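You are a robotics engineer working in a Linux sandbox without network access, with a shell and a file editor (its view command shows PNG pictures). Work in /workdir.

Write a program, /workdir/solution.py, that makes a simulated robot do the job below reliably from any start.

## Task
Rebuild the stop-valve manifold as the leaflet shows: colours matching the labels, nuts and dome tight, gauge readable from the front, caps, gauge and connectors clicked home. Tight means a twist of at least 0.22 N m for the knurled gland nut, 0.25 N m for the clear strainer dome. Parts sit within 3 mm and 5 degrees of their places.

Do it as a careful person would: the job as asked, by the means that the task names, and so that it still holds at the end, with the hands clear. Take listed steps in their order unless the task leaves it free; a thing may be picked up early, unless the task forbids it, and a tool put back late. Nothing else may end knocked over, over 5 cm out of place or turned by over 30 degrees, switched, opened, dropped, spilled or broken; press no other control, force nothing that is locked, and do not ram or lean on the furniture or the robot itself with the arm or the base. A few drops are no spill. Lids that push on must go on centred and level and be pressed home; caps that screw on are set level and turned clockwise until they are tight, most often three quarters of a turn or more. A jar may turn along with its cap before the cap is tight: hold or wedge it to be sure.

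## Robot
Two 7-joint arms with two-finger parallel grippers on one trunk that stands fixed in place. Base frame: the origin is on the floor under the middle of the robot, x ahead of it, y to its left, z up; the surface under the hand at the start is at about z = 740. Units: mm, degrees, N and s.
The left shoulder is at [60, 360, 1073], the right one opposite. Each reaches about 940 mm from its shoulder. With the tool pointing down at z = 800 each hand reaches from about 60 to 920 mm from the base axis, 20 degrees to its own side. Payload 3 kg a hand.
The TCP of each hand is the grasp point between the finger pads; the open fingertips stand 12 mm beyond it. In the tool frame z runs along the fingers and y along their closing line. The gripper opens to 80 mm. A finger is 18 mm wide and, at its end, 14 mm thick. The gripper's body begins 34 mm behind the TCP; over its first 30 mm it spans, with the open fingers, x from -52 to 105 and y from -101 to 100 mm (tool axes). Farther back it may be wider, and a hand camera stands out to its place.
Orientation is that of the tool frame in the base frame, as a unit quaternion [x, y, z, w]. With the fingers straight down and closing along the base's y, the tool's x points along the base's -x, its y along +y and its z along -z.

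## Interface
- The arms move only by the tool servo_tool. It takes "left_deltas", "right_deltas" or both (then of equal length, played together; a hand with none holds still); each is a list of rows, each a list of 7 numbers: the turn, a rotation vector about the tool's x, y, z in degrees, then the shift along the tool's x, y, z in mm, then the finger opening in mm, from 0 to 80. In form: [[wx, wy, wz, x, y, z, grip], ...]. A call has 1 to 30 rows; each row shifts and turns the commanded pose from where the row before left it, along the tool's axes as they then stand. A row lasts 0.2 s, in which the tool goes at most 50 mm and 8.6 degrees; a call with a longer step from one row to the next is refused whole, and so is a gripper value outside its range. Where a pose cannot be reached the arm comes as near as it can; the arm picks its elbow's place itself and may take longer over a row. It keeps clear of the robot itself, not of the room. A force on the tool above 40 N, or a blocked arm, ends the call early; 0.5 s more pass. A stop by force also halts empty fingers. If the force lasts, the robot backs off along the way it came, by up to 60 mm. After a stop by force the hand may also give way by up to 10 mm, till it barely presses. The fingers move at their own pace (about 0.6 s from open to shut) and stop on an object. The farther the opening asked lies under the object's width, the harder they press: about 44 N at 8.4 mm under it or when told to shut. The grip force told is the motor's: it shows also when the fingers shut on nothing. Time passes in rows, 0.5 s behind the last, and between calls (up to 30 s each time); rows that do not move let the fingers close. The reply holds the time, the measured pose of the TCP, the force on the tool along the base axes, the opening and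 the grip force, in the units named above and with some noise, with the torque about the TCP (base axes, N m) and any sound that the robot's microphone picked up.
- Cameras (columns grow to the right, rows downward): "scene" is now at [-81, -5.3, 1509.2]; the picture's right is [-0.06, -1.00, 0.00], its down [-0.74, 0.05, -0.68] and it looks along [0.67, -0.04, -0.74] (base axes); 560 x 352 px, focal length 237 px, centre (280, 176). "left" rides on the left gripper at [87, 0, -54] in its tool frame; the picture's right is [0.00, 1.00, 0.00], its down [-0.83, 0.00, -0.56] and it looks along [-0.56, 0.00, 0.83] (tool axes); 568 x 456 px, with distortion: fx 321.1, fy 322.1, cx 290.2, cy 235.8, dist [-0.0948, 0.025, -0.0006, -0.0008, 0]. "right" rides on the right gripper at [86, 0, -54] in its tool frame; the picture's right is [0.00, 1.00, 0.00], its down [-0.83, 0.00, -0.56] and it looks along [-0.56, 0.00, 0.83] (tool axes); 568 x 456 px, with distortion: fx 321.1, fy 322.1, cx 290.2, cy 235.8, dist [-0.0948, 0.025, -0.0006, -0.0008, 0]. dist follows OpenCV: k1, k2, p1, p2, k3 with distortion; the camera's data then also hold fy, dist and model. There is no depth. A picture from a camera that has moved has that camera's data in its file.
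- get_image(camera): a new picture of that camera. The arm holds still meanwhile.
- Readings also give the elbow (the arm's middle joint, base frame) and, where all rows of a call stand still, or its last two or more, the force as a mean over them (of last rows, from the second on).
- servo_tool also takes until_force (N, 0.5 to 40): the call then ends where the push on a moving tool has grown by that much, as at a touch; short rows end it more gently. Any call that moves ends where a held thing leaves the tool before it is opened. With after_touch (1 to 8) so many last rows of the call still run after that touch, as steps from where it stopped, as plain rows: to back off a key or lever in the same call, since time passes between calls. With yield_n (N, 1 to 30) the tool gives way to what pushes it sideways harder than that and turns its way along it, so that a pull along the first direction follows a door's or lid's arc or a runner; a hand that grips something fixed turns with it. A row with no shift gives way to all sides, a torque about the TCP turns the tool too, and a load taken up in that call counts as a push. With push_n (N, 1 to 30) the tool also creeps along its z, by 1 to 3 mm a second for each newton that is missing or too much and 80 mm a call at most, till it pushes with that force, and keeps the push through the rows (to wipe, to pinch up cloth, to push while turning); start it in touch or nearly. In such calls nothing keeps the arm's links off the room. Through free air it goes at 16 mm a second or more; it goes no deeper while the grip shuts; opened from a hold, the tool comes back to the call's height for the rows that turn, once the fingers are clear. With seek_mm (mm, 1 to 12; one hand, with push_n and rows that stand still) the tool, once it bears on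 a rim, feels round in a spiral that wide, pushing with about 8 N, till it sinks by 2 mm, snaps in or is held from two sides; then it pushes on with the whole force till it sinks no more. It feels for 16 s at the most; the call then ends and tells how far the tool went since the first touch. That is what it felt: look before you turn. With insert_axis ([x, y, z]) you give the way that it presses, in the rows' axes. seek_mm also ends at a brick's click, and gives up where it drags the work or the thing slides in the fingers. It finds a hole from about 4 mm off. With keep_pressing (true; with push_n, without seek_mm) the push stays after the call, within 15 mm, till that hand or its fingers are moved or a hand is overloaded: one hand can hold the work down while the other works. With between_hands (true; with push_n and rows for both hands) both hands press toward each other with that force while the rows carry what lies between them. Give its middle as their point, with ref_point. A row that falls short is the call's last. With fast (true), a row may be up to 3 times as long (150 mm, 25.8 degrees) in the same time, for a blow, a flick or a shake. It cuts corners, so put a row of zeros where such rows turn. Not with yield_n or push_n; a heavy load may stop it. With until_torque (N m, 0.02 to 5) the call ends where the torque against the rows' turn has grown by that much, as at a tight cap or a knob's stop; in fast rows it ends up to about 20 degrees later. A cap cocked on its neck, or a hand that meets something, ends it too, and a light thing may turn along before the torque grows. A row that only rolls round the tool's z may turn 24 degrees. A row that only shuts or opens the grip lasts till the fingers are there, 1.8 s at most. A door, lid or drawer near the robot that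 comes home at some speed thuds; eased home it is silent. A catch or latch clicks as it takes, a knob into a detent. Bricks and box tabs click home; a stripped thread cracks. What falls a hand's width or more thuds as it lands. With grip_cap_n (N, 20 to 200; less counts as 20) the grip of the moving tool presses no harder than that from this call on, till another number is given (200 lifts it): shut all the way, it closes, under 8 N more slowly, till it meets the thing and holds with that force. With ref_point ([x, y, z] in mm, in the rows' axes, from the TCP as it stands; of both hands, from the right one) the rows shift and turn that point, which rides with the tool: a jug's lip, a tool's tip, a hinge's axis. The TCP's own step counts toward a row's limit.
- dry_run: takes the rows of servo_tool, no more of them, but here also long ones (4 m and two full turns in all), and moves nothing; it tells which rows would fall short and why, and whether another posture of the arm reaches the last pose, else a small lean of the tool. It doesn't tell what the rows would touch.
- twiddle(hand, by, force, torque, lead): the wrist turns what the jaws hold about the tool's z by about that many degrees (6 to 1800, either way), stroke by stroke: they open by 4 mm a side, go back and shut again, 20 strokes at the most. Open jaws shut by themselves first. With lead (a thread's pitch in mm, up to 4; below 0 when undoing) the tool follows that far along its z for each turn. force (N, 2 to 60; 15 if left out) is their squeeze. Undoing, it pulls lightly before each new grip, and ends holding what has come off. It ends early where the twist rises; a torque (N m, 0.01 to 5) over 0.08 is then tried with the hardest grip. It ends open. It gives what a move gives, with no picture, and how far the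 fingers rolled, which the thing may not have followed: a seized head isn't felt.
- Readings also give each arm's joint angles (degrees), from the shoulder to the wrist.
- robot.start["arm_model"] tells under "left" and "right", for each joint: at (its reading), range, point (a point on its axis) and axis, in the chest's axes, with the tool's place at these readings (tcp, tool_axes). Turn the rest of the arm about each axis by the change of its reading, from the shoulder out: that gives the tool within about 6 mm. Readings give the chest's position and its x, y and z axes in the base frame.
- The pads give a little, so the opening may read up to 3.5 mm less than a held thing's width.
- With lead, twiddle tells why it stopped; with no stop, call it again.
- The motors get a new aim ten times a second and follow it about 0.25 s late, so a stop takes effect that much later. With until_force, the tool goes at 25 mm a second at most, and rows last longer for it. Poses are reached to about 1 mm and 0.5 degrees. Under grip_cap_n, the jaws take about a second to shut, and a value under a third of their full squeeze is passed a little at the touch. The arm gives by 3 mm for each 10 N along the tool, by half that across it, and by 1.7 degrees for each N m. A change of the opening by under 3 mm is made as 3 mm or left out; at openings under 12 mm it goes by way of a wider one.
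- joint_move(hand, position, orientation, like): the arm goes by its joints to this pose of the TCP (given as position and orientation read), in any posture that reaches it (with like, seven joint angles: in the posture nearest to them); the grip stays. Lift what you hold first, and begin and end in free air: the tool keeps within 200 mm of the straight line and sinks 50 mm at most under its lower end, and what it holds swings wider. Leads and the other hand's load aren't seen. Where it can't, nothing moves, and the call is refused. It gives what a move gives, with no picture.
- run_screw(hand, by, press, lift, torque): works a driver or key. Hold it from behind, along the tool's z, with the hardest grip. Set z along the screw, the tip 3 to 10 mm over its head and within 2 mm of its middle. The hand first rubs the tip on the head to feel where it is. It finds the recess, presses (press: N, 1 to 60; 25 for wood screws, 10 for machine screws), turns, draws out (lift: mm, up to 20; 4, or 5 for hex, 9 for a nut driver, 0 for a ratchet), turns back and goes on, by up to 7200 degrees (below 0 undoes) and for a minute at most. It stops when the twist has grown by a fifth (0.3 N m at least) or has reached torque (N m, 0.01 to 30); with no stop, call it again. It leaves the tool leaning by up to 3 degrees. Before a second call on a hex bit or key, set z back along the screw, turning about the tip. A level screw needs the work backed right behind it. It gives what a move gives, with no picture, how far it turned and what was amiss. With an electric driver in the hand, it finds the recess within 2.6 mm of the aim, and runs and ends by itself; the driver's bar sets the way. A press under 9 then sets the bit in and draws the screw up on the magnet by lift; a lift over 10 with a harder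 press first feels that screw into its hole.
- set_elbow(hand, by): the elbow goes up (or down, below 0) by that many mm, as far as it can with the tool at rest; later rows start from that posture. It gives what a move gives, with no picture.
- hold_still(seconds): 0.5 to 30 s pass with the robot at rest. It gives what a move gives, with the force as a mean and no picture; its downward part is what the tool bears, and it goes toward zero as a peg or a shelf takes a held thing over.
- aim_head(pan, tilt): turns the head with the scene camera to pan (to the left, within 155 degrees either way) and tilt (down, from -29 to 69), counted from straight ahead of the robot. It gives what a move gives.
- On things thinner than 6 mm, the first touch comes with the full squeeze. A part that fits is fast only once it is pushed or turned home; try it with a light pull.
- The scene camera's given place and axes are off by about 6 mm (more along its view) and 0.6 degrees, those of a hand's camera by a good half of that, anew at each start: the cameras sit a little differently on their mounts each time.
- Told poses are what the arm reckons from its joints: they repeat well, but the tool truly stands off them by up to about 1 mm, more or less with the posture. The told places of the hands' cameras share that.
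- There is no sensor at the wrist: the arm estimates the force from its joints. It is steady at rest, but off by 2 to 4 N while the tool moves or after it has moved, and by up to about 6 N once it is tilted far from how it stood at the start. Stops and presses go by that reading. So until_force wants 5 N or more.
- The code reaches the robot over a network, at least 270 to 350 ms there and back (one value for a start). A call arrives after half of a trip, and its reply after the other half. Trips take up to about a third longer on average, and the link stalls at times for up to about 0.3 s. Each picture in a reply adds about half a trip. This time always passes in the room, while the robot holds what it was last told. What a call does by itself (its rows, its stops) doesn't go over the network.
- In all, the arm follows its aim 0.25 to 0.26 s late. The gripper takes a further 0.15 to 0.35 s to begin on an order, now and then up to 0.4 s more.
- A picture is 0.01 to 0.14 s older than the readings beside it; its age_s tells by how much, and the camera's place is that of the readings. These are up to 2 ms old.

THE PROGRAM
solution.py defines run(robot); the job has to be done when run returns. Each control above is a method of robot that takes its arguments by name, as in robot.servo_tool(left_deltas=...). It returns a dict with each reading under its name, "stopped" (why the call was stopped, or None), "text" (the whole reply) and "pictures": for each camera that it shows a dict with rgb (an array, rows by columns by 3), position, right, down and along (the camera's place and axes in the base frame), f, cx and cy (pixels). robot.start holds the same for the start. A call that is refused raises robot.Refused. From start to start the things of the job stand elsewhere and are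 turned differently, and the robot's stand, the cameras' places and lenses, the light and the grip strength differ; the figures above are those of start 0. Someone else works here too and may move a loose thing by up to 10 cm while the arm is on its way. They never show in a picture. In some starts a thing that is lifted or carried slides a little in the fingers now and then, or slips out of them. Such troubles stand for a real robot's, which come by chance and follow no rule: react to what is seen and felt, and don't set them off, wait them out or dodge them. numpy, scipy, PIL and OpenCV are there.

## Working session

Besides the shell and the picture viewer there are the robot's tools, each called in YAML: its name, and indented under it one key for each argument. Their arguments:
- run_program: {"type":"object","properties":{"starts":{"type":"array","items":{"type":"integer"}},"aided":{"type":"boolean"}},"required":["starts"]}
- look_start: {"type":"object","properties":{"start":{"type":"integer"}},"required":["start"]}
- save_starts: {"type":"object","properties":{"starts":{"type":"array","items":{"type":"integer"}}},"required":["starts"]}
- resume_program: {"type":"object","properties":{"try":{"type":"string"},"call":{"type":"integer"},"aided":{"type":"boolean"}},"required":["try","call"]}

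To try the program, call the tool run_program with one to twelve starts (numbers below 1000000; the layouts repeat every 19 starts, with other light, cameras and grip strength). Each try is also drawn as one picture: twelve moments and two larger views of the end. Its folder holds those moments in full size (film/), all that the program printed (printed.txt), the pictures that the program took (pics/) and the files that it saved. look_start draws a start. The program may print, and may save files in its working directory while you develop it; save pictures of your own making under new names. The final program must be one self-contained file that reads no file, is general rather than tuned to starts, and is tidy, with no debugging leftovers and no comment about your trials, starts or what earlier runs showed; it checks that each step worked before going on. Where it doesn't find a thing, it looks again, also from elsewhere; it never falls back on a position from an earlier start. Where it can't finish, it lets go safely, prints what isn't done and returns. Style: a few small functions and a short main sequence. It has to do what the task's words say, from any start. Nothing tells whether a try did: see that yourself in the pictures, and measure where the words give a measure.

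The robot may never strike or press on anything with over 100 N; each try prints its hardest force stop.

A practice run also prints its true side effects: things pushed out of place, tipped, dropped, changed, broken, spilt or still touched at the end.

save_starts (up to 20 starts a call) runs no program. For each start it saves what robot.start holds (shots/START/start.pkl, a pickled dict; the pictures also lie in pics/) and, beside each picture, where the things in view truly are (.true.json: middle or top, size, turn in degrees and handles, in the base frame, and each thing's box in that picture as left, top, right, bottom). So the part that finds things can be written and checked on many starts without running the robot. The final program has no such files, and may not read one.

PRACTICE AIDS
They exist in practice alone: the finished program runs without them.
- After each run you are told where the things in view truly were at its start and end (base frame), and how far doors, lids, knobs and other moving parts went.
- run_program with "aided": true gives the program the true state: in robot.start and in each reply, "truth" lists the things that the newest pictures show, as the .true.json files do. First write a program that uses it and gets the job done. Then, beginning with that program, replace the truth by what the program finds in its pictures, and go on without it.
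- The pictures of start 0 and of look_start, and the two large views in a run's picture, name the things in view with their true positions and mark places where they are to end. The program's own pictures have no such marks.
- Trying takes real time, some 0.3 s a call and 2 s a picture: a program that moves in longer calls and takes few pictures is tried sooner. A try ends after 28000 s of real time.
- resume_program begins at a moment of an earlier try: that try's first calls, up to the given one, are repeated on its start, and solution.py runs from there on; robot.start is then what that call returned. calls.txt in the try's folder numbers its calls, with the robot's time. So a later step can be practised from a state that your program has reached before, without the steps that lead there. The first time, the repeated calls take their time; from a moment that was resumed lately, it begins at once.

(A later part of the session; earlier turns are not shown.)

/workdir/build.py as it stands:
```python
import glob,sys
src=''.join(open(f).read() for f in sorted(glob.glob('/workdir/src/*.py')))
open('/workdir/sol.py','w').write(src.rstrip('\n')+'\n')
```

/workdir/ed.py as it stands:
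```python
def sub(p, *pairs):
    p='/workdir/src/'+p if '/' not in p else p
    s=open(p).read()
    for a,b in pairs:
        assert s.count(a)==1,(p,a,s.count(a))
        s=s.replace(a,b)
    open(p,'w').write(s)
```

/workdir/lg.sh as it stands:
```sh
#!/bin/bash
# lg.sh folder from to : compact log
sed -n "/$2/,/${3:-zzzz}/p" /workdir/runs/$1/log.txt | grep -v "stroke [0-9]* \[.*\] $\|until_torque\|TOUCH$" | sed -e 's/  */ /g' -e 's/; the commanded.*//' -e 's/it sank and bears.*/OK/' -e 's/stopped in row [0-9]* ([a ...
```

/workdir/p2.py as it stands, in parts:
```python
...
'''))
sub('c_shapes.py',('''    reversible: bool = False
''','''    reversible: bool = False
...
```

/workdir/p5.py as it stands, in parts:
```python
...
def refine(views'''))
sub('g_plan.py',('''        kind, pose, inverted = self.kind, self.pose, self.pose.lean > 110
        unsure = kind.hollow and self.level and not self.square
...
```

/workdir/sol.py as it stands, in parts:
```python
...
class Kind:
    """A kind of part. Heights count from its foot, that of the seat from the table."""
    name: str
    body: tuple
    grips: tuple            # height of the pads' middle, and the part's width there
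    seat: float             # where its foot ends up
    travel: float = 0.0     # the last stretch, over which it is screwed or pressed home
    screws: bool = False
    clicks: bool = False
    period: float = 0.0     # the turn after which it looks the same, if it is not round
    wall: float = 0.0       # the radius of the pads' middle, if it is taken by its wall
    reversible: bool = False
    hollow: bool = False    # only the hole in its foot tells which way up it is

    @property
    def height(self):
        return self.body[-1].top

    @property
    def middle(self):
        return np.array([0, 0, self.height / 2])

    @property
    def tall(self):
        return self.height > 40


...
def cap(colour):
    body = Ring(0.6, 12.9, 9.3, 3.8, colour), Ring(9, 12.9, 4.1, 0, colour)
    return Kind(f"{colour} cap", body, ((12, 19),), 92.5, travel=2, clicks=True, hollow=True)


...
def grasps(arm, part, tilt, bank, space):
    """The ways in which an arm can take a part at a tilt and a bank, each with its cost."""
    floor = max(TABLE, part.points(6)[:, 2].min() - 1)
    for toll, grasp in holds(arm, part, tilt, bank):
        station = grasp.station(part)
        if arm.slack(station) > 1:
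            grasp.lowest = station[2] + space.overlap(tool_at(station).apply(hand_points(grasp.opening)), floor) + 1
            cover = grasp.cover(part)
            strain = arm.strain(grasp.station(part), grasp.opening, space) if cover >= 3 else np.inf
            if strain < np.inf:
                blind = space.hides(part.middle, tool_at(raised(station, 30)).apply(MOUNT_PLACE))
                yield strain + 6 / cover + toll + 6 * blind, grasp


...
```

View /workdir/pics/m1.png

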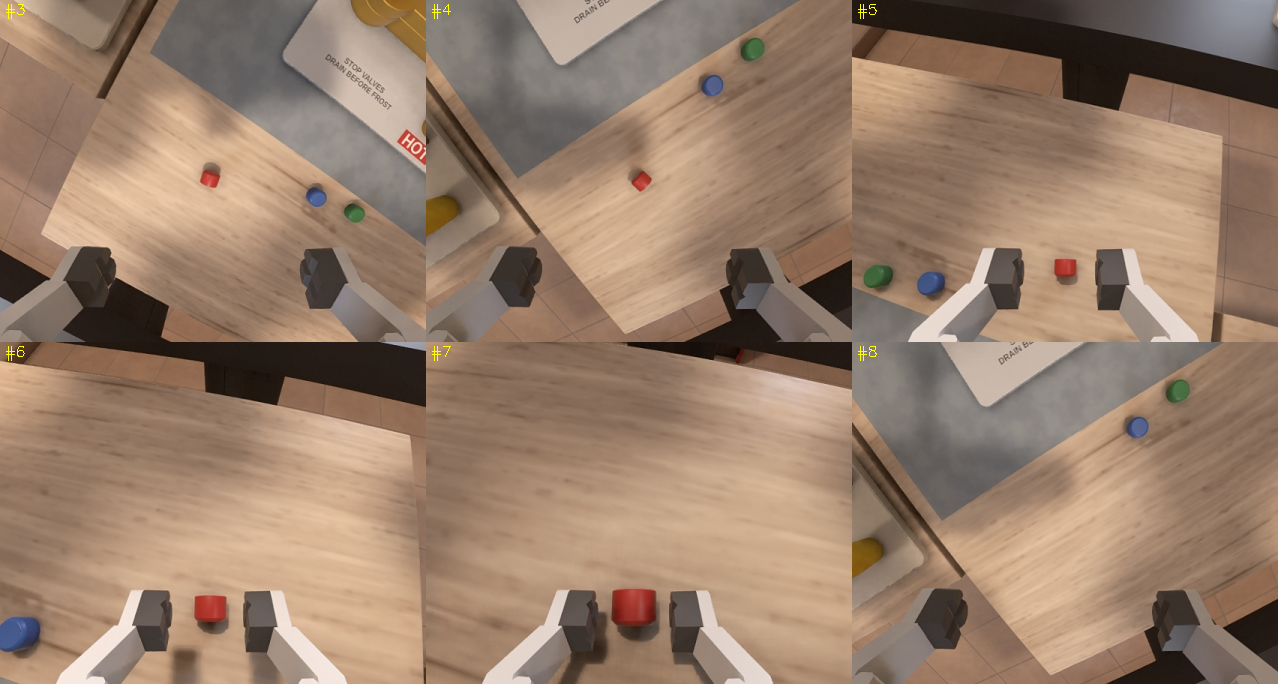

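```bash
cd /workdir && for f in runs/*/log.txt; do grep -H -A7 -E "PLAN [a-z]+ cap .* lean (7|8|9|10)[0-9] " $f | grep -E "PLAN|held|PRINT|SET DOWN" | cut -c6-190; done | head -90
```

```text
066_start215/log.txt:[49] PLAN blue cap (0, -66) [473.37  -0.31 750.04] lean 89 right yaw 91 tilt 30 h 12 c19 STAGE t=1044 cpu 7s J3 [32, 137]
066_start215/log.txt-[59]   held [-8.31 -0.44 12.49] [59.15  2.11] gap 17.8
066_start215/log.txt-[67]   SET DOWN [469.95 -88.82 747.88] lean 6 lost True [475.   -86.3  810.5   30.   -53.22  -0.13]
082_start407/log.txt:[560] PLAN red cap (0, 0) [460.4  51.2 749.3] lean 90 left yaw 14 tilt -55 h 12 c20 STAGE t=1230 cpu 5s J3 [62, 51]
082_start407/log.txt-[564] PRINT red cap: it is not where it was seen
082_start407/log.txt-[580] PLAN red cap (0, 0) [466.1  52.5 739.1] lean 0 right yaw 90 tilt 0 h 12 c3  t=1298 cpu 1s J3 [58, 51]
082_start407/log.txt:[606] PLAN red cap (0, 0) [472.3  52.6 748.7] lean 88 right yaw 178 tilt -50 h 12 c20 STAGE t=1372 cpu 4s J3 [54, 51]
082_start407/log.txt-[610] PRINT red cap: it is not where it was seen
082_start407/log.txt:[627] PLAN red cap (0, 0) [472.7  52.4 748.5] lean 87 left yaw -2 tilt 30 h 12 c21 STAGE t=1442 cpu 4s J3 [51, 51]
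082_start407/log.txt-[632] PRINT red cap: it does not lie as it was seen
082_start407/log.txt:[643] PLAN red cap (0, 0) [472.7  52.1 748.7] lean 87 left yaw -182 tilt -55 h 12 c20 STAGE t=1481 cpu 4s J3 [32, 51]
082_start407/log.txt-[648] PRINT red cap: it is not where it was seen
082_start407/log.txt:[661] PLAN red cap (0, 0) [472.4  52.2 749.5] lean 88 right yaw -1 tilt 25 h 12 c21 STAGE t=1518 cpu 3s J3 [11, 51]
082_start407/log.txt-[664] PRINT red cap: it does not lie as it was seen
082_start407/log.txt-[664] PLAN none 0
082_start407/log.txt-[664] PRINT red cap: none is seen where a hand can take it
082_start407/log.txt-[664] PRINT Not done: red cap
082_start407/log.txt-[664] PLAN blue cap (0, -66) [510.7 -55.6 739.6] lean 0 right yaw 60 tilt 0 h 12 c3  t=1533 cpu 0s J3 [-24, 100]
082_start408/log.txt:[473] PLAN red cap (0, 0) [ 458.1 -114.1  748.7] lean 89 left yaw -130 tilt 25 h 12 c22 STAGE t=1052 cpu 8s J3 [2, 1]
082_start408/log.txt-[482]   held [-8.8 -0.2 13.1] [59.3  1.1] gap 17.7 J [8, 50, 36, 112, -5, 27, -90]
082_start408/log.txt-[488]   SET DOWN [391.1  -9.2 746.5] lean 6 lost True [393.7 -14.4 809.7 -59.4 -53.2  -0.3]
083_start407/log.txt:[14] PLAN red cap (0, 0) [459.94  51.09 749.67] lean 91 left yaw 15 tilt -55 h 12 c20 STAGE t=1231 cpu 5s J3 [61, 51]
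083_start407/log.txt-[23]   held [ 1.98 -0.05 16.9 ] [-39.8    0.23] gap 17.7 J [-119, -63, 135, 93, 61, 104, 5]
083_start407/log.txt-[25]     servo_tool {} [473.2  54.9 828.4] F [-3.3  1.  -2. ] gap 0.0 stopped in row 17 (left hand): the held thing left the tool; the commanded pose is now the mea
083_start407/log.txt-[25] PRINT red cap: it slipped out of the fingers
```

```bash
cd /workdir && python3 - <<'E'
from ed import sub
sub('c_shapes.py',
 ('''    wall: float = 0.0       # the radius of the pads' middle, if it is taken by its wall
''','''    wall: float = 0.0       # the radius of the pads' middle, if it is taken by its wall
    purchase: float = 0.0   # how much of its length the pads should cover, if it is apt to spring out of them
'''),
 ('''((12, 19),), 92.5, travel=2, clicks=True, hollow=True)''','''((12, 19), (9, 19)), 92.5, travel=2, clicks=True, purchase=8, hollow=True)'''))
sub('g_plan.py',
 ('''                yield strain + 6 / cover + toll + 6 * blind, grasp''','''                yield strain + 6 / cover + 2 * max(0, part.kind.purchase - cover) + toll + 6 * blind, grasp'''))
E
./cont.sh 082_start407 547 1; awk 'length>120' sol.py
```

```text
built
```

resume_program:
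  try: "082_start407"
  call: 547
  aided: true

```text
start 407: the program ran to its end; ended at 1359 s after 64 calls; force stops 0; side effects: none; picture: runs/084_start407/film.png
truly, at the start (base frame, mm): red valve cartridge middle [745.0, 157.0, 767.0], turned 176.0 degrees; black handwheel middle [521.0, -256.0, 746.0], turned 15.0 degrees; blue valve cartridge middle [940.0, 176.0, 767.0], turned -68.0 degrees; black handwheel middle [561.0, -343.0, 746.0], turned -35.0 degrees; green valve cartridge middle [848.0, 1.0, 767.0], turned 9.0 degrees; black handwheel middle [640.0, -374.0, 746.0], turned -105.0 degrees; orange sealing ring middle [789.0, -365.0, 744.0], turned -69.0 degrees; gauze strainer middle [806.0, 129.0, 768.0], turned -81.0 degrees; knurled gland nut middle [552.0, 92.0, 747.0], turned -118.0 degrees; red index cap middle [541.0, -5.0, 747.0], turned -9.0 degrees; white hose connector middle [793.0, -92.0, 771.0], turned -92.0 degrees; knurled gland nut middle [652.0, 144.0, 747.0], turned -80.0 degrees; blue index cap middle [511.0, -55.0, 747.0], turned -78.0 degrees; white hose connector middle [792.0, -142.0, 771.0], turned -92.0 degrees; knurled gland nut middle [712.0, 109.0, 747.0], turned -97.0 degrees; green index cap middle [521.0, -105.0, 747.0], turned -17.0 degrees
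truly, at the end (base frame, mm): red valve cartridge middle [701.0, -112.0, 813.0], turned 94.0 degrees; black handwheel middle [701.0, -179.0, 826.0], turned 47.0 degrees; blue valve cartridge middle [700.0, -178.0, 813.0], turned -178.0 degrees; black handwheel middle [701.0, -245.0, 826.0], turned 0.0 degrees; green valve cartridge middle [700.0, -244.0, 813.0], turned -175.0 degrees; black handwheel middle [701.0, -112.0, 826.0], turned -89.0 degrees; orange sealing ring middle [789.0, -365.0, 744.0], turned -69.0 degrees; gauze strainer middle [806.0, 129.0, 768.0], turned -81.0 degrees; knurled gland nut middle [701.0, -112.0, 803.0], turned -162.0 degrees; red index cap middle [701.0, -112.0, 839.0], turned -80.0 degrees; white hose connector middle [793.0, -92.0, 771.0], turned -92.0 degrees; knurled gland nut middle [700.0, -178.0, 803.0], turned -157.0 degrees; blue index cap middle [511.0, -55.0, 747.0], turned -78.0 degrees; white hose connector middle [792.0, -142.0, 771.0], turned -92.0 degrees; knurled gland nut middle [700.0, -244.0, 803.0], turned -149.0 degrees; green index cap middle [521.0, -105.0, 747.0], turned -17.0 degrees
calls 64 clock 1358.7 real 83
```

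```bash
cd /workdir && W=200 ./lg.sh 084_start407 "SEARCH" | grep -E "PLAN|held|SET|FOUND|PRINT|heard"; python3 build.py; cp sol.py solution.py; python3 -m py_compile solution.py; wc -l solution.py; md5sum solution.py; tail -5 solution.py
```

```text
[14] FOUND [466.03 52.51 748.94] lean 89 err [-0.97 -1.49 -0.06] #4
[14] PLAN red cap (0, 0) [459.8 50.87 748.87] lean 89 left yaw -165 tilt 30 h 12 c20 STAGE t=1231 cpu 7s J3 [61, 51]
[23] held [-8.58 0.28 12.03] [59.16 -1.36] gap 17.9 J [-8, 46, 38, 116, -10, 50, -132]
[29] SET DOWN [470.61 49.5 747.13] lean 6 lost True [475.4 47.1 808.9 -30.06 -53.13 -0. ]
[41] FOUND [471.24 48.67 745.23] lean 0 err [ 0.24 -1.33 -1.77] #12
[41] PLAN red cap (0, 0) [471.24 48.67 738.78] lean 0 right yaw 0 tilt 0 h 12 c3 t=1301 cpu 1s J3 [19, 51]
[50] held [ 1.11 -0. 13.79] [0.12 0. ] gap 17.4 J [-72, -76, 112, 111, 84, 65, 1]
[64] PRINT calls 64 clock 1358.7 real 83
1748 solution.py
9940e7db61497268a295fdb41962fc64  solution.py
    for kind, port in bench.steps:
        if bench.shifted or port in unfinished or not fit(bench, kind, port):
            unfinished.add(port)
            print(f"Not done: {kind.name}")
    stand_clear(bench)
```

run_program:
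  starts: [321,322,323,324,325]

```text
start 321: the program ran to its end; ended at 1266 s after 598 calls; force stops 0; side effects: none; picture: runs/085_start321/film.png
truly, at the start (base frame, mm): red valve cartridge middle [746.0, 201.0, 767.0], turned 103.0 degrees; black handwheel middle [497.0, -191.0, 746.0], turned -54.0 degrees; blue valve cartridge middle [895.0, 178.0, 767.0], turned 161.0 degrees; black handwheel middle [528.0, -313.0, 746.0], turned 29.0 degrees; green valve cartridge middle [804.0, 115.0, 767.0], turned 11.0 degrees; black handwheel middle [771.0, -340.0, 746.0], turned -133.0 degrees; orange sealing ring middle [650.0, -301.0, 744.0], turned 121.0 degrees; gauze strainer middle [353.0, 54.0, 768.0], turned 85.0 degrees; knurled gland nut middle [523.0, 167.0, 747.0], turned 104.0 degrees; red index cap middle [501.0, -49.0, 747.0], turned -111.0 degrees; white hose connector middle [743.0, -68.0, 771.0], turned -92.0 degrees; knurled gland nut middle [605.0, 163.0, 747.0], turned -87.0 degrees; white hose connector middle [741.0, -118.0, 771.0], turned -92.0 degrees; knurled gland nut middle [686.0, 154.0, 747.0], turned -178.0 degrees; green index cap middle [502.0, 14.0, 747.0], turned -92.0 degrees; white hose connector middle [739.0, -168.0, 771.0], turned -92.0 degrees
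truly, at the end (base frame, mm): black handwheel middle [650.0, -61.0, 826.0], turned -45.0 degrees; blue valve cartridge middle [650.0, -128.0, 813.0], turned 109.0 degrees; black handwheel middle [650.0, -193.0, 826.0], turned 88.0 degrees; green valve cartridge middle [650.0, -193.0, 813.0], turned -18.0 degrees; black handwheel middle [650.0, -127.0, 826.0], turned 0.0 degrees; orange sealing ring middle [651.0, 68.0, 790.0], turned 105.0 degrees; gauze strainer middle [651.0, 69.0, 814.0], turned 55.0 degrees; knurled gland nut middle [650.0, -62.0, 803.0], turned 66.0 degrees; red index cap middle [651.0, -62.0, 839.0], turned -109.0 degrees; white hose connector middle [592.0, -61.0, 789.0], turned 58.0 degrees; knurled gland nut middle [650.0, -128.0, 803.0], turned 112.0 degrees; blue index cap middle [650.0, -128.0, 839.0], turned -67.0 degrees; white hose connector middle [592.0, -127.0, 789.0], turned 57.0 degrees; knurled gland nut middle [650.0, -194.0, 803.0], turned 70.0 degrees; green index cap middle [650.0, -193.0, 839.0], turned -92.0 degrees; white hose connector middle [592.0, -193.0, 789.0], turned 163.0 degrees

start 322: the program ran to its end; ended at 1247 s after 612 calls; force stops 0; side effects: none; picture: runs/085_start322/film.png
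truly, at the start (base frame, mm): red valve cartridge middle [845.0, -21.0, 767.0], turned 38.0 degrees; black handwheel middle [829.0, -398.0, 746.0], turned -110.0 degrees; blue valve cartridge middle [472.0, 25.0, 767.0], turned -144.0 degrees; black handwheel middle [439.0, -286.0, 746.0], turned 106.0 degrees; green valve cartridge middle [568.0, 4.0, 767.0], turned -76.0 degrees; black handwheel middle [722.0, -385.0, 746.0], turned 167.0 degrees; orange sealing ring middle [924.0, -364.0, 744.0], turned 173.0 degrees; gauze strainer middle [855.0, 40.0, 768.0], turned 13.0 degrees; knurled gland nut middle [570.0, 105.0, 747.0], turned -171.0 degrees; red index cap middle [519.0, -65.0, 747.0], turned -78.0 degrees; white hose connector middle [791.0, -118.0, 771.0], turned -92.0 degrees; knurled gland nut middle [630.0, 100.0, 747.0], turned -88.0 degrees; blue index cap middle [513.0, -149.0, 747.0], turned -150.0 degrees; white hose connector middle [789.0, -168.0, 771.0], turned -92.0 degrees; knurled gland nut middle [714.0, 127.0, 747.0], turned -103.0 degrees; green index cap middle [566.0, -71.0, 747.0], turned -64.0 degrees
truly, at the end (base frame, mm): black handwheel middle [700.0, -243.0, 826.0], turned -45.0 degrees; blue valve cartridge middle [700.0, -177.0, 813.0], turned -173.0 degrees; black handwheel middle [699.0, -111.0, 826.0], turned 135.0 degrees; green valve cartridge middle [700.0, -243.0, 813.0], turned -61.0 degrees; black handwheel middle [699.0, -177.0, 826.0], turned -179.0 degrees; orange sealing ring middle [700.0, 19.0, 790.0], turned 119.0 degrees; gauze strainer middle [699.0, 19.0, 814.0], turned -2.0 degrees; knurled gland nut middle [700.0, -112.0, 803.0], turned 164.0 degrees; red index cap middle [700.0, -112.0, 839.0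], turned -93.0 degrees; white hose connector middle [642.0, -112.0, 789.0], turned 59.0 degrees; knurled gland nut middle [700.0, -178.0, 803.0], turned 178.0 degrees; blue index cap middle [700.0, -177.0, 839.0], turned -165.0 degrees; white hose connector middle [642.0, -178.0, 789.0], turned 88.0 degrees; knurled gland nut middle [700.0, -244.0, 803.0], turned 180.0 degrees; green index cap middle [700.0, -243.0, 839.0], turned -63.0 degrees; white hose connector middle [642.0, -243.0, 789.0], turned -77.0 degrees
gland nut: it is not where it was seen

start 323: the program ran to its end; ended at 1307 s after 624 calls; force stops 0; side effects: none; picture: runs/085_start323/film.png
truly, at the start (base frame, mm): red valve cartridge middle [514.0, -95.0, 767.0], turned -82.0 degrees; black handwheel middle [500.0, -278.0, 746.0], turned 137.0 degrees; blue valve cartridge middle [854.0, 127.0, 767.0], turned -119.0 degrees; black handwheel middle [665.0, -189.0, 746.0], turned -126.0 degrees; green valve cartridge middle [468.0, -3.0, 767.0], turned 99.0 degrees; black handwheel middle [460.0, -71.0, 746.0], turned -93.0 degrees; orange sealing ring middle [818.0, -240.0, 744.0], turned 17.0 degrees; gauze strainer middle [949.0, 304.0, 768.0], turned -41.0 degrees; knurled gland nut middle [514.0, 197.0, 747.0], turned -106.0 degrees; red index cap middle [574.0, 63.0, 747.0], turned -85.0 degrees; white hose connector middle [798.0, 48.0, 771.0], turned -90.0 degrees; knurled gland nut middle [574.0, 289.0, 747.0], turned -91.0 degrees; blue index cap middle [576.0, -41.0, 747.0], turned -85.0 degrees; white hose connector middle [798.0, -2.0, 771.0], turned -90.0 degrees; knurled gland nut middle [633.0, 290.0, 747.0], turned -81.0 degrees; green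 index cap middle [511.0, 74.0, 747.0], turned -108.0 degrees
truly, at the end (base frame, mm): black handwheel middle [698.0, -26.0, 826.0], turned -180.0 degrees; black handwheel middle [698.0, -93.0, 826.0], turned -135.0 degrees; green valve cartridge middle [698.0, -93.0, 813.0], turned 84.0 degrees; black handwheel middle [698.0, 39.0, 826.0], turned -90.0 degrees; orange sealing ring middle [697.0, 169.0, 790.0], turned -104.0 degrees; gauze strainer middle [697.0, 169.0, 814.0], turned 123.0 degrees; knurled gland nut middle [698.0, 39.0, 803.0], turned -130.0 degrees; white hose connector middle [640.0, 39.0, 789.0], turned -90.0 degrees; knurled gland nut middle [698.0, -93.0, 803.0], turned 169.0 degrees; blue index cap middle [698.0, -26.0, 839.0], turned -53.0 degrees; white hose connector middle [640.0, -93.0, 789.0], turned -46.0 degrees; knurled gland nut middle [698.0, -27.0, 803.0], turned -86.0 degrees; green index cap middle [698.0, -93.0, 839.0], turned -122.0 degrees; white hose connector middle [640.0, -27.0, 789.0], turned -90.0 degrees; clear strainer dome middle [698.0, 169.0, 821.0], turned -23.0 degrees; pressure gauge middle [698.0, 102.0, 793.0], turned -90.0 degrees
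sealing ring: it is not where it was seen

start 324: the program ran to its end; ended at 1335 s after 633 calls; force stops 0; side effects: none; picture: runs/085_start324/film.png
truly, at the start (base frame, mm): red valve cartridge middle [482.0, -28.0, 767.0], turned 58.0 degrees; black handwheel middle [534.0, -223.0, 746.0], turned -142.0 degrees; blue valve cartridge middle [691.0, 175.0, 767.0], turned 93.0 degrees; black handwheel middle [725.0, -342.0, 746.0], turned -175.0 degrees; green valve cartridge middle [847.0, -6.0, 767.0], turned 22.0 degrees; black handwheel middle [448.0, -91.0, 746.0], turned 34.0 degrees; orange sealing ring middle [819.0, -322.0, 744.0], turned -91.0 degrees; gauze strainer middle [446.0, 126.0, 768.0], turned 11.0 degrees; knurled gland nut middle [520.0, 192.0, 747.0], turned -71.0 degrees; red index cap middle [521.0, -110.0, 747.0], turned -112.0 degrees; white hose connector middle [785.0, -34.0, 771.0], turned -90.0 degrees; knurled gland nut middle [616.0, 177.0, 747.0], turned -73.0 degrees; blue index cap middle [574.0, -166.0, 747.0], turned -102.0 degrees; white hose connector middle [785.0, -84.0, 771.0], turned -90.0 degrees; knurled gland nut middle [751.0, 199.0, 747.0], turned -96.0 degrees; green index cap middle [544.0, -1.0, 747.0], turned -92.0 degrees
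truly, at the end (base frame, mm): black handwheel middle [701.0, -62.0, 826.0], turned -134.0 degrees; blue valve cartridge middle [700.0, -128.0, 813.0], turned 98.0 degrees; black handwheel middle [700.0, -194.0, 826.0], turned 179.0 degrees; black handwheel middle [701.0, -129.0, 826.0], turned 44.0 degrees; orange sealing ring middle [700.0, 67.0, 790.0], turned -67.0 degrees; gauze strainer middle [701.0, 67.0, 814.0], turned 12.0 degrees; knurled gland nut middle [700.0, -62.0, 803.0], turned -139.0 degrees; red index cap middle [700.0, -62.0, 839.0], turned -118.0 degrees; white hose connector middle [643.0, -62.0, 789.0], turned -60.0 degrees; knurled gland nut middle [700.0, -128.0, 803.0], turned -172.0 degrees; blue index cap middle [700.0, -128.0, 839.0], turned -89.0 degrees; white hose connector middle [642.0, -128.0, 789.0], turned -89.0 degrees; knurled gland nut middle [700.0, -194.0, 803.0], turned -99.0 degrees; green index cap middle [700.0, -194.0, 839.0], turned -105.0 degrees; white hose connector middle [642.0, -194.0, 789.0], turned -89.0 degrees; clear strainer dome middle [701.0, 68.0, 821.0], turned 162.0 degrees
red cap: it is not where it was seen

start 325: the program ran to its end; ended at 1216 s after 583 calls; force stops 0; side effects: none; picture: runs/085_start325/film.png
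truly, at the start (base frame, mm): red valve cartridge middle [430.0, 124.0, 767.0], turned 92.0 degrees; black handwheel middle [490.0, -233.0, 746.0], turned 172.0 degrees; blue valve cartridge middle [791.0, 33.0, 767.0], turned -171.0 degrees; black handwheel middle [356.0, -227.0, 746.0], turned -38.0 degrees; green valve cartridge middle [797.0, 207.0, 767.0], turned 108.0 degrees; black handwheel middle [657.0, -356.0, 746.0], turned -87.0 degrees; orange sealing ring middle [737.0, -323.0, 744.0], turned -85.0 degrees; gauze strainer middle [470.0, -94.0, 768.0], turned 111.0 degrees; knurled gland nut middle [479.0, 154.0, 747.0], turned -97.0 degrees; red index cap middle [521.0, -63.0, 747.0], turned 106.0 degrees; white hose connector middle [735.0, -65.0, 771.0], turned -90.0 degrees; knurled gland nut middle [579.0, 177.0, 747.0], turned -94.0 degrees; white hose connector middle [735.0, -115.0, 771.0], turned -90.0 degrees; knurled gland nut middle [659.0, 156.0, 747.0], turned -95.0 degrees; green index cap middle [506.0, 64.0, 747.0], turned 105.0 degrees; white hose connector middle [736.0, -165.0, 771.0], turned -90.0 degrees
truly, at the end (base frame, mm): black handwheel middle [651.0, -129.0, 826.0], turned 180.0 degrees; blue valve cartridge middle [651.0, -128.0, 813.0], turned 162.0 degrees; black handwheel middle [651.0, -62.0, 826.0], turned 0.0 degrees; green valve cartridge middle [651.0, -194.0, 813.0], turned 79.0 degrees; black handwheel middle [652.0, -194.0, 826.0], turned -90.0 degrees; orange sealing ring middle [652.0, 67.0, 790.0], turned -90.0 degrees; gauze strainer middle [652.0, 67.0, 814.0], turned 127.0 degrees; knurled gland nut middle [651.0, -62.0, 803.0], turned -128.0 degrees; red index cap middle [651.0, -63.0, 839.0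], turned 136.0 degrees; white hose connector middle [593.0, -128.0, 789.0], turned 120.0 degrees; knurled gland nut middle [651.0, -128.0, 803.0], turned -174.0 degrees; blue index cap middle [651.0, -128.0, 839.0], turned -120.0 degrees; white hose connector middle [593.0, -194.0, 789.0], turned 150.0 degrees; knurled gland nut middle [651.0, -194.0, 803.0], turned -146.0 degrees; green index cap middle [651.0, -194.0, 839.0], turned 76.0 degrees; white hose connector middle [593.0, -62.0, 789.0], turned 136.0 degrees
dome: it is not where it was seen
```

```bash
cd /workdir && python3 fin.py '085_*'; python3 endview.py '085_*'; cat fin.py endview.py; ls runs/085_start321 runs/085_start321/film
```

```text
import sys,glob,pickle,numpy as np,re
for f in sorted(sum((glob.glob('/workdir/runs/%s'%a) for a in sys.argv[1:]),[])):
    try: L=pickle.load(open(f+'/views.pkl','rb'))
    except Exception: continue
    T={}
    for v in L['views']:
        for t in v['truth']:
            for w in ('gauge','dome','brass manifold'):
                if w in t['name']: T[w]=(t['centre'],t['yaw'],t['tilt'])
    log=open(f+'/log.txt').read()
    st=[re.findall(r'stroke (\S+) .*?(STOP)?$',b,re.M) for b in log.split('PLAN ')]
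    print(f.split('/')[-1],T,'snaps',len(re.findall('heard.*snap',log)),'turns',[round(sum(float(a) for a,_ in s)) for s in st if s])
import sys,glob,cv2,numpy as np
ims=[]
for f in sorted(sum((glob.glob('/workdir/runs/%s'%a) for a in sys.argv[1:]),[])):
    fs=sorted(glob.glob(f+'/pics/*.png'),key=lambda f:int(f.split('/')[-1].split('_')[0]))
    for g in (fs[-12],fs[-2]):
        im=cv2.imread(g); im=(255*(im/255)**.8).astype(np.uint8); im=cv2.resize(im,(426,342),interpolation=cv2.INTER_AREA); cv2.putText(im,f.split('start')[-1]+' '+g.split('/')[-1],(4,14),0,.45,(0,255,255)); ims.append(im)
while len(ims)%4: ims.append(ims[0]*0)
cv2.imwrite('/workdir/pics/m1.png',np.vstack([np.hstack(ims[i:i+4]) for i in range(0,len(ims),4)]))
runs/085_start321:
calls.txt
film
film.png
pics
printed.txt
solution.py

runs/085_start321/film:
00_0s.png
01_37s.png
02_101s.png
03_151s.png
04_213s.png
05_301s.png
06_418s.png
07_582s.png
08_804s.png
09_941s.png
10_1103s.png
11_1266s.png
```

View /workdir/pics/m1.png

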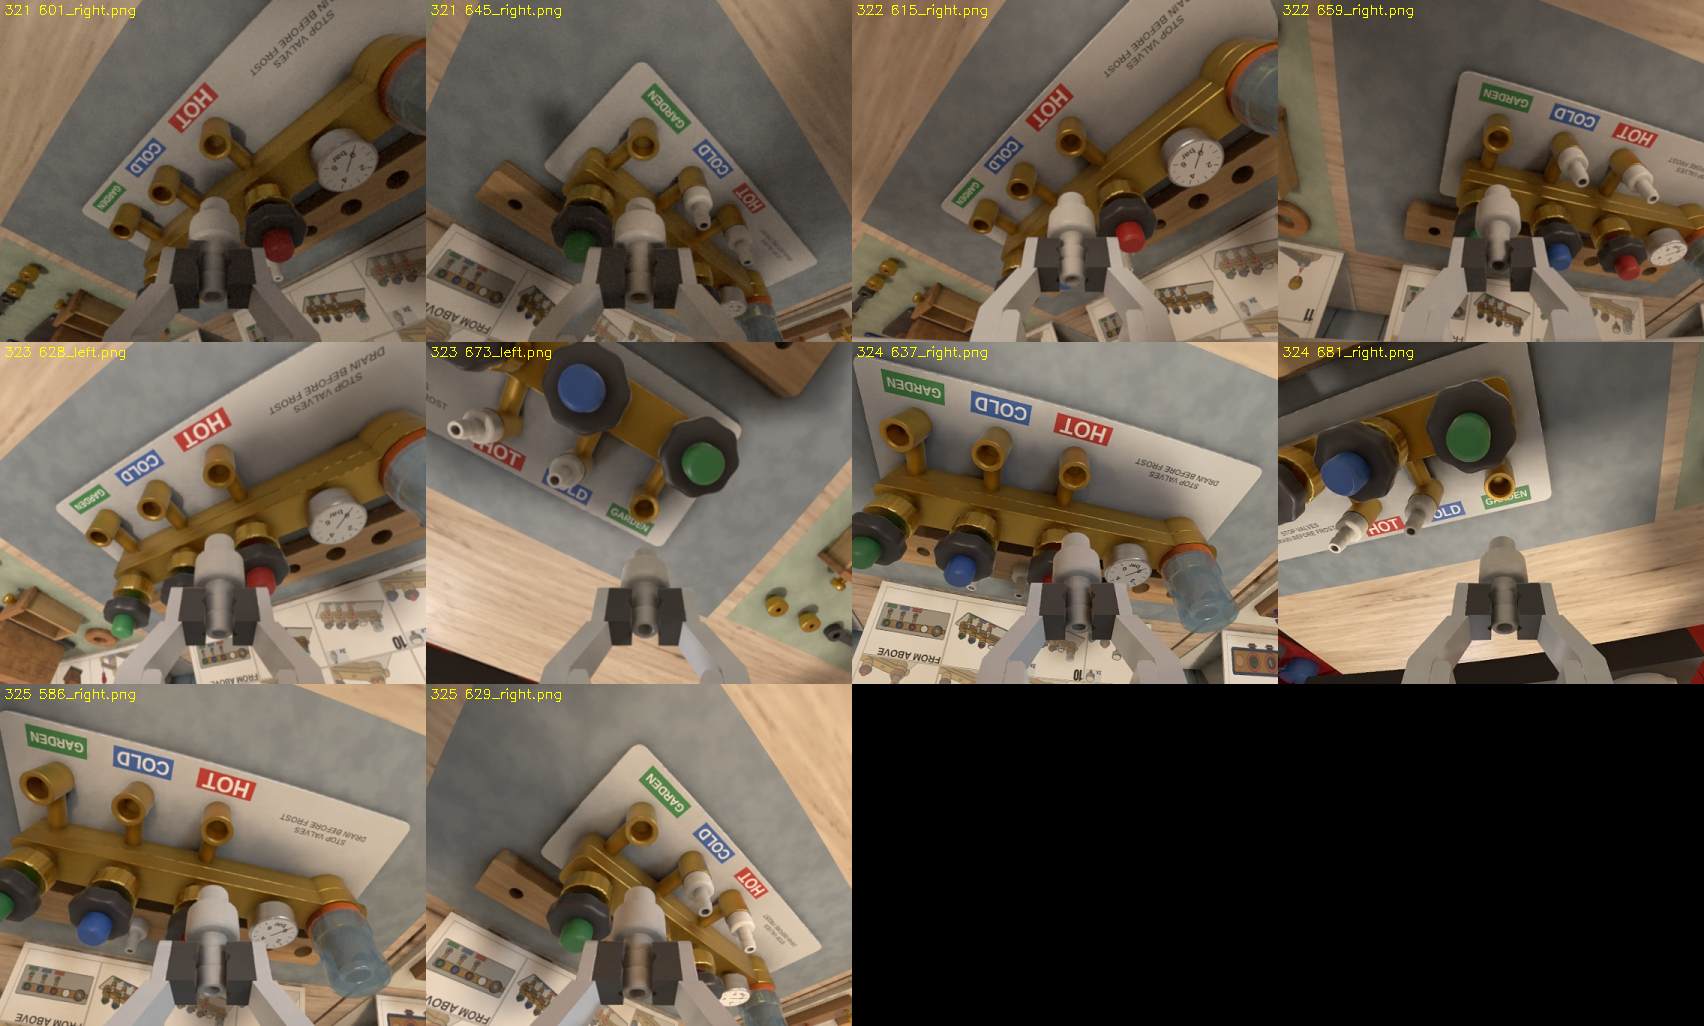

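```bash
cd /workdir && sed -n '1,3p;150,175p' runs/085_start321/calls.txt | cut -c1-200; for f in runs/085_*; do echo $f $(grep -c -i "snap" $f/calls.txt) $(grep -c -i "torque" $f/calls.txt) $(grep -c -i "thud\|crack" $f/calls.txt); done
```

```text
1 1.1 s servo_tool
2 4.1 s servo_tool
3 5.3 s servo_tool
150 304.6 s servo_tool
151 306.6 s servo_tool
152 311.2 s servo_tool
153 312.5 s servo_tool
154 315.5 s servo_tool
155 316.8 s servo_tool
156 318.8 s servo_tool
157 322.0 s servo_tool
158 323.4 s servo_tool
159 326.4 s servo_tool
160 327.7 s servo_tool
161 329.7 s servo_tool
162 332.8 s servo_tool
163 334.2 s servo_tool
164 337.3 s servo_tool
165 338.5 s servo_tool
166 340.0 s servo_tool
167 343.1 s servo_tool
168 344.5 s servo_tool
169 347.5 s servo_tool
170 348.8 s servo_tool
171 350.8 s servo_tool
172 353.4 s servo_tool
173 354.7 s servo_tool
174 357.1 s servo_tool
175 358.4 s servo_tool
runs/085_start321 0 0 0
runs/085_start322 0 0 0
runs/085_start323 0 0 0
runs/085_start324 0 0 0
runs/085_start325 0 0 0
```

View /workdir/runs/085_start325/film.png

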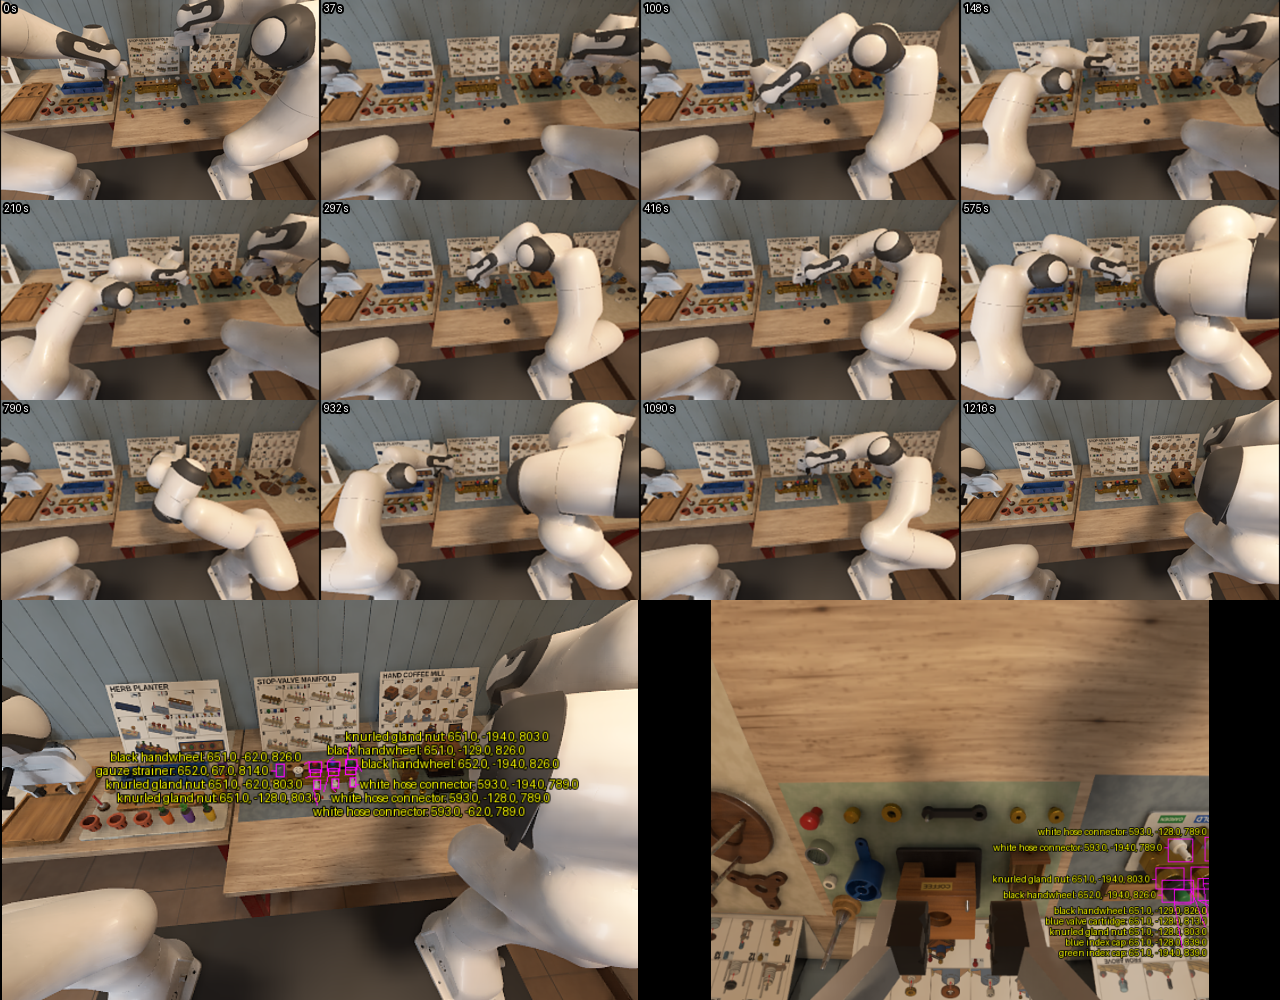

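run_program:
  starts: [326,327,328,329,330]

```text
start 326: the program ran to its end; ended at 1197 s after 597 calls; force stops 0; side effects: none; picture: runs/086_start326/film.png
truly, at the start (base frame, mm): red valve cartridge middle [698.0, 168.0, 767.0], turned 93.0 degrees; black handwheel middle [550.0, -253.0, 746.0], turned -175.0 degrees; blue valve cartridge middle [450.0, 173.0, 767.0], turned 6.0 degrees; black handwheel middle [616.0, -325.0, 746.0], turned -80.0 degrees; green valve cartridge middle [494.0, -75.0, 767.0], turned 48.0 degrees; black handwheel middle [688.0, -306.0, 746.0], turned -90.0 degrees; orange sealing ring middle [780.0, -340.0, 744.0], turned -76.0 degrees; gauze strainer middle [505.0, -33.0, 768.0], turned -92.0 degrees; knurled gland nut middle [571.0, 182.0, 747.0], turned -86.0 degrees; red index cap middle [560.0, -73.0, 747.0], turned -97.0 degrees; white hose connector middle [846.0, -54.0, 771.0], turned -90.0 degrees; knurled gland nut middle [512.0, 68.0, 747.0], turned -81.0 degrees; blue index cap middle [525.0, 10.0, 747.0], turned -106.0 degrees; white hose connector middle [846.0, -104.0, 771.0], turned -90.0 degrees; knurled gland nut middle [751.0, 161.0, 747.0], turned 30.0 degrees; green index cap middle [565.0, 15.0, 747.0], turned -73.0 degrees
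truly, at the end (base frame, mm): black handwheel middle [700.0, -61.0, 826.0], turned 180.0 degrees; blue valve cartridge middle [700.0, -128.0, 813.0], turned -39.0 degrees; black handwheel middle [700.0, -127.0, 826.0], turned -90.0 degrees; green valve cartridge middle [700.0, -194.0, 813.0], turned 19.0 degrees; black handwheel middle [700.0, -193.0, 826.0], turned 0.0 degrees; orange sealing ring middle [699.0, 69.0, 790.0], turned -32.0 degrees; gauze strainer middle [699.0, 68.0, 814.0], turned -76.0 degrees; knurled gland nut middle [700.0, -62.0, 803.0], turned -124.0 degrees; red index cap middle [700.0, -61.0, 839.0], turned -82.0 degrees; white hose connector middle [642.0, -194.0, 789.0], turned -105.0 degrees; knurled gland nut middle [700.0, -128.0, 803.0], turned -146.0 degrees; blue index cap middle [700.0, -128.0, 839.0], turned -137.0 degrees; white hose connector middle [642.0, -62.0, 789.0], turned -120.0 degrees; knurled gland nut middle [700.0, -194.0, 803.0], turned 50.0 degrees; green index cap middle [700.0, -194.0, 839.0], turned -107.0 degrees; white hose connector middle [642.0, -128.0, 789.0], turned -90.0 degrees
green cap: it is not where it was seen

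start 327: the program ran to its end; ended at 1197 s after 578 calls; force stops 0; side effects: none; picture: runs/086_start327/film.png
truly, at the start (base frame, mm): red valve cartridge middle [732.0, 177.0, 767.0], turned 145.0 degrees; black handwheel middle [426.0, -186.0, 746.0], turned 178.0 degrees; blue valve cartridge middle [467.0, -34.0, 767.0], turned 35.0 degrees; black handwheel middle [612.0, -336.0, 746.0], turned 53.0 degrees; green valve cartridge middle [807.0, 122.0, 767.0], turned 156.0 degrees; black handwheel middle [501.0, -204.0, 746.0], turned 76.0 degrees; orange sealing ring middle [724.0, -351.0, 744.0], turned 83.0 degrees; gauze strainer middle [506.0, 61.0, 768.0], turned 23.0 degrees; knurled gland nut middle [510.0, 157.0, 747.0], turned -93.0 degrees; red index cap middle [474.0, -101.0, 747.0], turned -105.0 degrees; white hose connector middle [750.0, -49.0, 771.0], turned -89.0 degrees; knurled gland nut middle [601.0, 163.0, 747.0], turned -77.0 degrees; blue index cap middle [527.0, -56.0, 747.0], turned -92.0 degrees; white hose connector middle [751.0, -99.0, 771.0], turned -89.0 degrees; knurled gland nut middle [674.0, 160.0, 747.0], turned -74.0 degrees; green index cap middle [518.0, 2.0, 747.0], turned -56.0 degrees
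truly, at the end (base frame, mm): black handwheel middle [650.0, -61.0, 826.0], turned -135.0 degrees; blue valve cartridge middle [649.0, -126.0, 813.0], turned 35.0 degrees; black handwheel middle [650.0, -193.0, 826.0], turned 135.0 degrees; green valve cartridge middle [649.0, -192.0, 813.0], turned 156.0 degrees; black handwheel middle [650.0, -127.0, 826.0], turned 45.0 degrees; orange sealing ring middle [649.0, 70.0, 790.0], turned 98.0 degrees; gauze strainer middle [649.0, 70.0, 814.0], turned 9.0 degrees; knurled gland nut middle [649.0, -61.0, 803.0], turned -113.0 degrees; red index cap middle [649.0, -61.0, 839.0], turned -91.0 degrees; white hose connector middle [592.0, -60.0, 789.0], turned 166.0 degrees; knurled gland nut middle [649.0, -127.0, 803.0], turned -102.0 degrees; blue index cap middle [649.0, -126.0, 839.0], turned -120.0 degrees; white hose connector middle [592.0, -194.0, 789.0], turned 1.0 degrees; knurled gland nut middle [650.0, -193.0, 803.0], turned -127.0 degrees; green index cap middle [649.0, -192.0, 839.0], turned -133.0 degrees; white hose connector middle [591.0, -127.0, 789.0], turned 121.0 degrees

start 328: the program ran to its end; ended at 1237 s after 607 calls; force stops 2, the hardest at 42 N; side effects: none; picture: runs/086_start328/film.png
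truly, at the start (base frame, mm): red valve cartridge middle [717.0, -358.0, 767.0], turned 178.0 degrees; black handwheel middle [415.0, -230.0, 746.0], turned -88.0 degrees; blue valve cartridge middle [752.0, 195.0, 767.0], turned -8.0 degrees; black handwheel middle [647.0, -288.0, 746.0], turned -9.0 degrees; green valve cartridge middle [474.0, 9.0, 767.0], turned 71.0 degrees; black handwheel middle [486.0, -219.0, 746.0], turned -164.0 degrees; orange sealing ring middle [755.0, -274.0, 744.0], turned 89.0 degrees; gauze strainer middle [473.0, 73.0, 768.0], turned -53.0 degrees; knurled gland nut middle [535.0, 186.0, 747.0], turned -99.0 degrees; red index cap middle [494.0, -64.0, 747.0], turned -76.0 degrees; white hose connector middle [731.0, -25.0, 771.0], turned -90.0 degrees; knurled gland nut middle [603.0, 170.0, 747.0], turned -87.0 degrees; blue index cap middle [504.0, -126.0, 747.0], turned 179.0 degrees; white hose connector middle [732.0, -75.0, 771.0], turned -90.0 degrees; knurled gland nut middle [667.0, 173.0, 747.0], turned -88.0 degrees; green index cap middle [522.0, 5.0, 747.0], turned -86.0 degrees
truly, at the end (base frame, mm): black handwheel middle [649.0, -62.0, 826.0], turned -45.0 degrees; blue valve cartridge middle [650.0, -128.0, 813.0], turned 22.0 degrees; black handwheel middle [651.0, -193.0, 826.0], turned -45.0 degrees; black handwheel middle [650.0, -127.0, 826.0], turned -135.0 degrees; orange sealing ring middle [649.0, 68.0, 790.0], turned 15.0 degrees; gauze strainer middle [649.0, 68.0, 814.0], turned -68.0 degrees; knurled gland nut middle [650.0, -128.0, 803.0], turned -177.0 degrees; red index cap middle [650.0, -62.0, 839.0], turned -61.0 degrees; white hose connector middle [592.0, -62.0, 789.0], turned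 -120.0 degrees; knurled gland nut middle [650.0, -62.0, 803.0], turned -97.0 degrees; blue index cap middle [650.0, -128.0, 839.0], turned 180.0 degrees; white hose connector middle [592.0, -128.0, 789.0], turned -90.0 degrees; knurled gland nut middle [650.0, -194.0, 803.0], turned -137.0 degrees; green index cap middle [650.0, -194.0, 839.0], turned -70.0 degrees; white hose connector middle [592.0, -194.0, 788.0], turned 120.0 degrees; clear strainer dome middle [649.0, 68.0, 821.0], turned -106.0 degrees
handwheel: it is not where it was seen

start 329: the program ran to its end; ended at 1189 s after 580 calls; force stops 0; side effects: none; picture: runs/086_start329/film.png
truly, at the start (base frame, mm): red valve cartridge middle [919.0, 285.0, 767.0], turned -143.0 degrees; black handwheel middle [658.0, -227.0, 746.0], turned 101.0 degrees; blue valve cartridge middle [444.0, 112.0, 767.0], turned -140.0 degrees; black handwheel middle [524.0, -239.0, 746.0], turned 126.0 degrees; green valve cartridge middle [848.0, -116.0, 767.0], turned 105.0 degrees; black handwheel middle [498.0, -33.0, 746.0], turned -93.0 degrees; orange sealing ring middle [795.0, -220.0, 744.0], turned -177.0 degrees; gauze strainer middle [852.0, 213.0, 768.0], turned 141.0 degrees; knurled gland nut middle [510.0, 257.0, 747.0], turned -107.0 degrees; red index cap middle [571.0, 139.0, 747.0], turned -107.0 degrees; white hose connector middle [789.0, 71.0, 771.0], turned -90.0 degrees; knurled gland nut middle [604.0, 279.0, 747.0], turned -69.0 degrees; blue index cap middle [561.0, -44.0, 747.0], turned -97.0 degrees; white hose connector middle [789.0, 21.0, 771.0], turned -90.0 degrees; knurled gland nut middle [717.0, 293.0, 747.0], turned -113.0 degrees; green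 index cap middle [513.0, 110.0, 747.0], turned -76.0 degrees
truly, at the end (base frame, mm): black handwheel middle [698.0, -93.0, 826.0], turned 135.0 degrees; black handwheel middle [699.0, -27.0, 826.0], turned 135.0 degrees; green valve cartridge middle [698.0, -93.0, 813.0], turned 135.0 degrees; black handwheel middle [699.0, 39.0, 826.0], turned -90.0 degrees; knurled gland nut middle [699.0, 39.0, 803.0], turned -124.0 degrees; white hose connector middle [641.0, 39.0, 789.0], turned -105.0 degrees; knurled gland nut middle [698.0, -27.0, 803.0], turned -110.0 degrees; blue index cap middle [699.0, -27.0, 839.0], turned -82.0 degrees; white hose connector middle [640.0, -93.0, 789.0], turned -75.0 degrees; knurled gland nut middle [698.0, -93.0, 803.0], turned -100.0 degrees; green index cap middle [698.0, -93.0, 839.0], turned -89.0 degrees; white hose connector middle [640.0, -27.0, 789.0], turned -75.0 degrees; clear strainer dome middle [699.0, 169.0, 821.0], turned -141.0 degrees; pressure gauge middle [699.0, 102.0, 793.0], turned -90.0 degrees; parsley seedling middle [555.0, 547.0, 787.0], turned -90.0 degrees; basil seedling middle [555.0, 477.0, 790.0], turned -90.0 degrees

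start 330: the program ran to its end; ended at 1279 s after 641 calls; force stops 0; side effects: none; picture: runs/086_start330/film.png
truly, at the start (base frame, mm): red valve cartridge middle [802.0, 32.0, 767.0], turned -143.0 degrees; black handwheel middle [583.0, -192.0, 746.0], turned 0.0 degrees; blue valve cartridge middle [425.0, 294.0, 767.0], turned -147.0 degrees; black handwheel middle [454.0, 79.0, 746.0], turned 97.0 degrees; green valve cartridge middle [359.0, 155.0, 767.0], turned 46.0 degrees; black handwheel middle [674.0, -230.0, 746.0], turned -82.0 degrees; orange sealing ring middle [799.0, -190.0, 744.0], turned 1.0 degrees; gauze strainer middle [397.0, 211.0, 768.0], turned -140.0 degrees; knurled gland nut middle [483.0, 171.0, 747.0], turned -99.0 degrees; white hose connector middle [737.0, 54.0, 771.0], turned -88.0 degrees; knurled gland nut middle [549.0, 300.0, 747.0], turned 18.0 degrees; blue index cap middle [522.0, -75.0, 747.0], turned 54.0 degrees; white hose connector middle [739.0, 4.0, 771.0], turned -88.0 degrees; knurled gland nut middle [729.0, 272.0, 747.0], turned -86.0 degrees; green index cap middle [522.0, 52.0, 747.0], turned -105.0 degrees; white hose connector middle [741.0, -46.0, 771.0], turned -88.0 degrees
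truly, at the end (base frame, mm): red valve cartridge middle [650.0, 38.0, 813.0], turned -157.0 degrees; black handwheel middle [650.0, 39.0, 826.0], turned 9.0 degrees; blue valve cartridge middle [650.0, -28.0, 813.0], turned -159.0 degrees; black handwheel middle [650.0, -28.0, 826.0], turned 90.0 degrees; green valve cartridge middle [650.0, -94.0, 813.0], turned 18.0 degrees; black handwheel middle [650.0, -93.0, 826.0], turned -92.0 degrees; orange sealing ring middle [651.0, 168.0, 790.0], turned 17.0 degrees; gauze strainer middle [650.0, 168.0, 814.0], turned -123.0 degrees; knurled gland nut middle [650.0, 38.0, 803.0], turned -106.0 degrees; red index cap middle [650.0, 38.0, 839.0], turned -85.0 degrees; white hose connector middle [593.0, 38.0, 789.0], turned -119.0 degrees; knurled gland nut middle [650.0, -28.0, 803.0], turned -90.0 degrees; blue index cap middle [650.0, -28.0, 839.0], turned 88.0 degrees; white hose connector middle [592.0, -94.0, 788.0], turned 136.0 degrees; knurled gland nut middle [650.0, -94.0, 803.0], turned -38.0 degrees; white hose connector middle [592.0, -28.0, 789.0], turned -47.0 degrees
gland nut: it slipped out of the fingers
```

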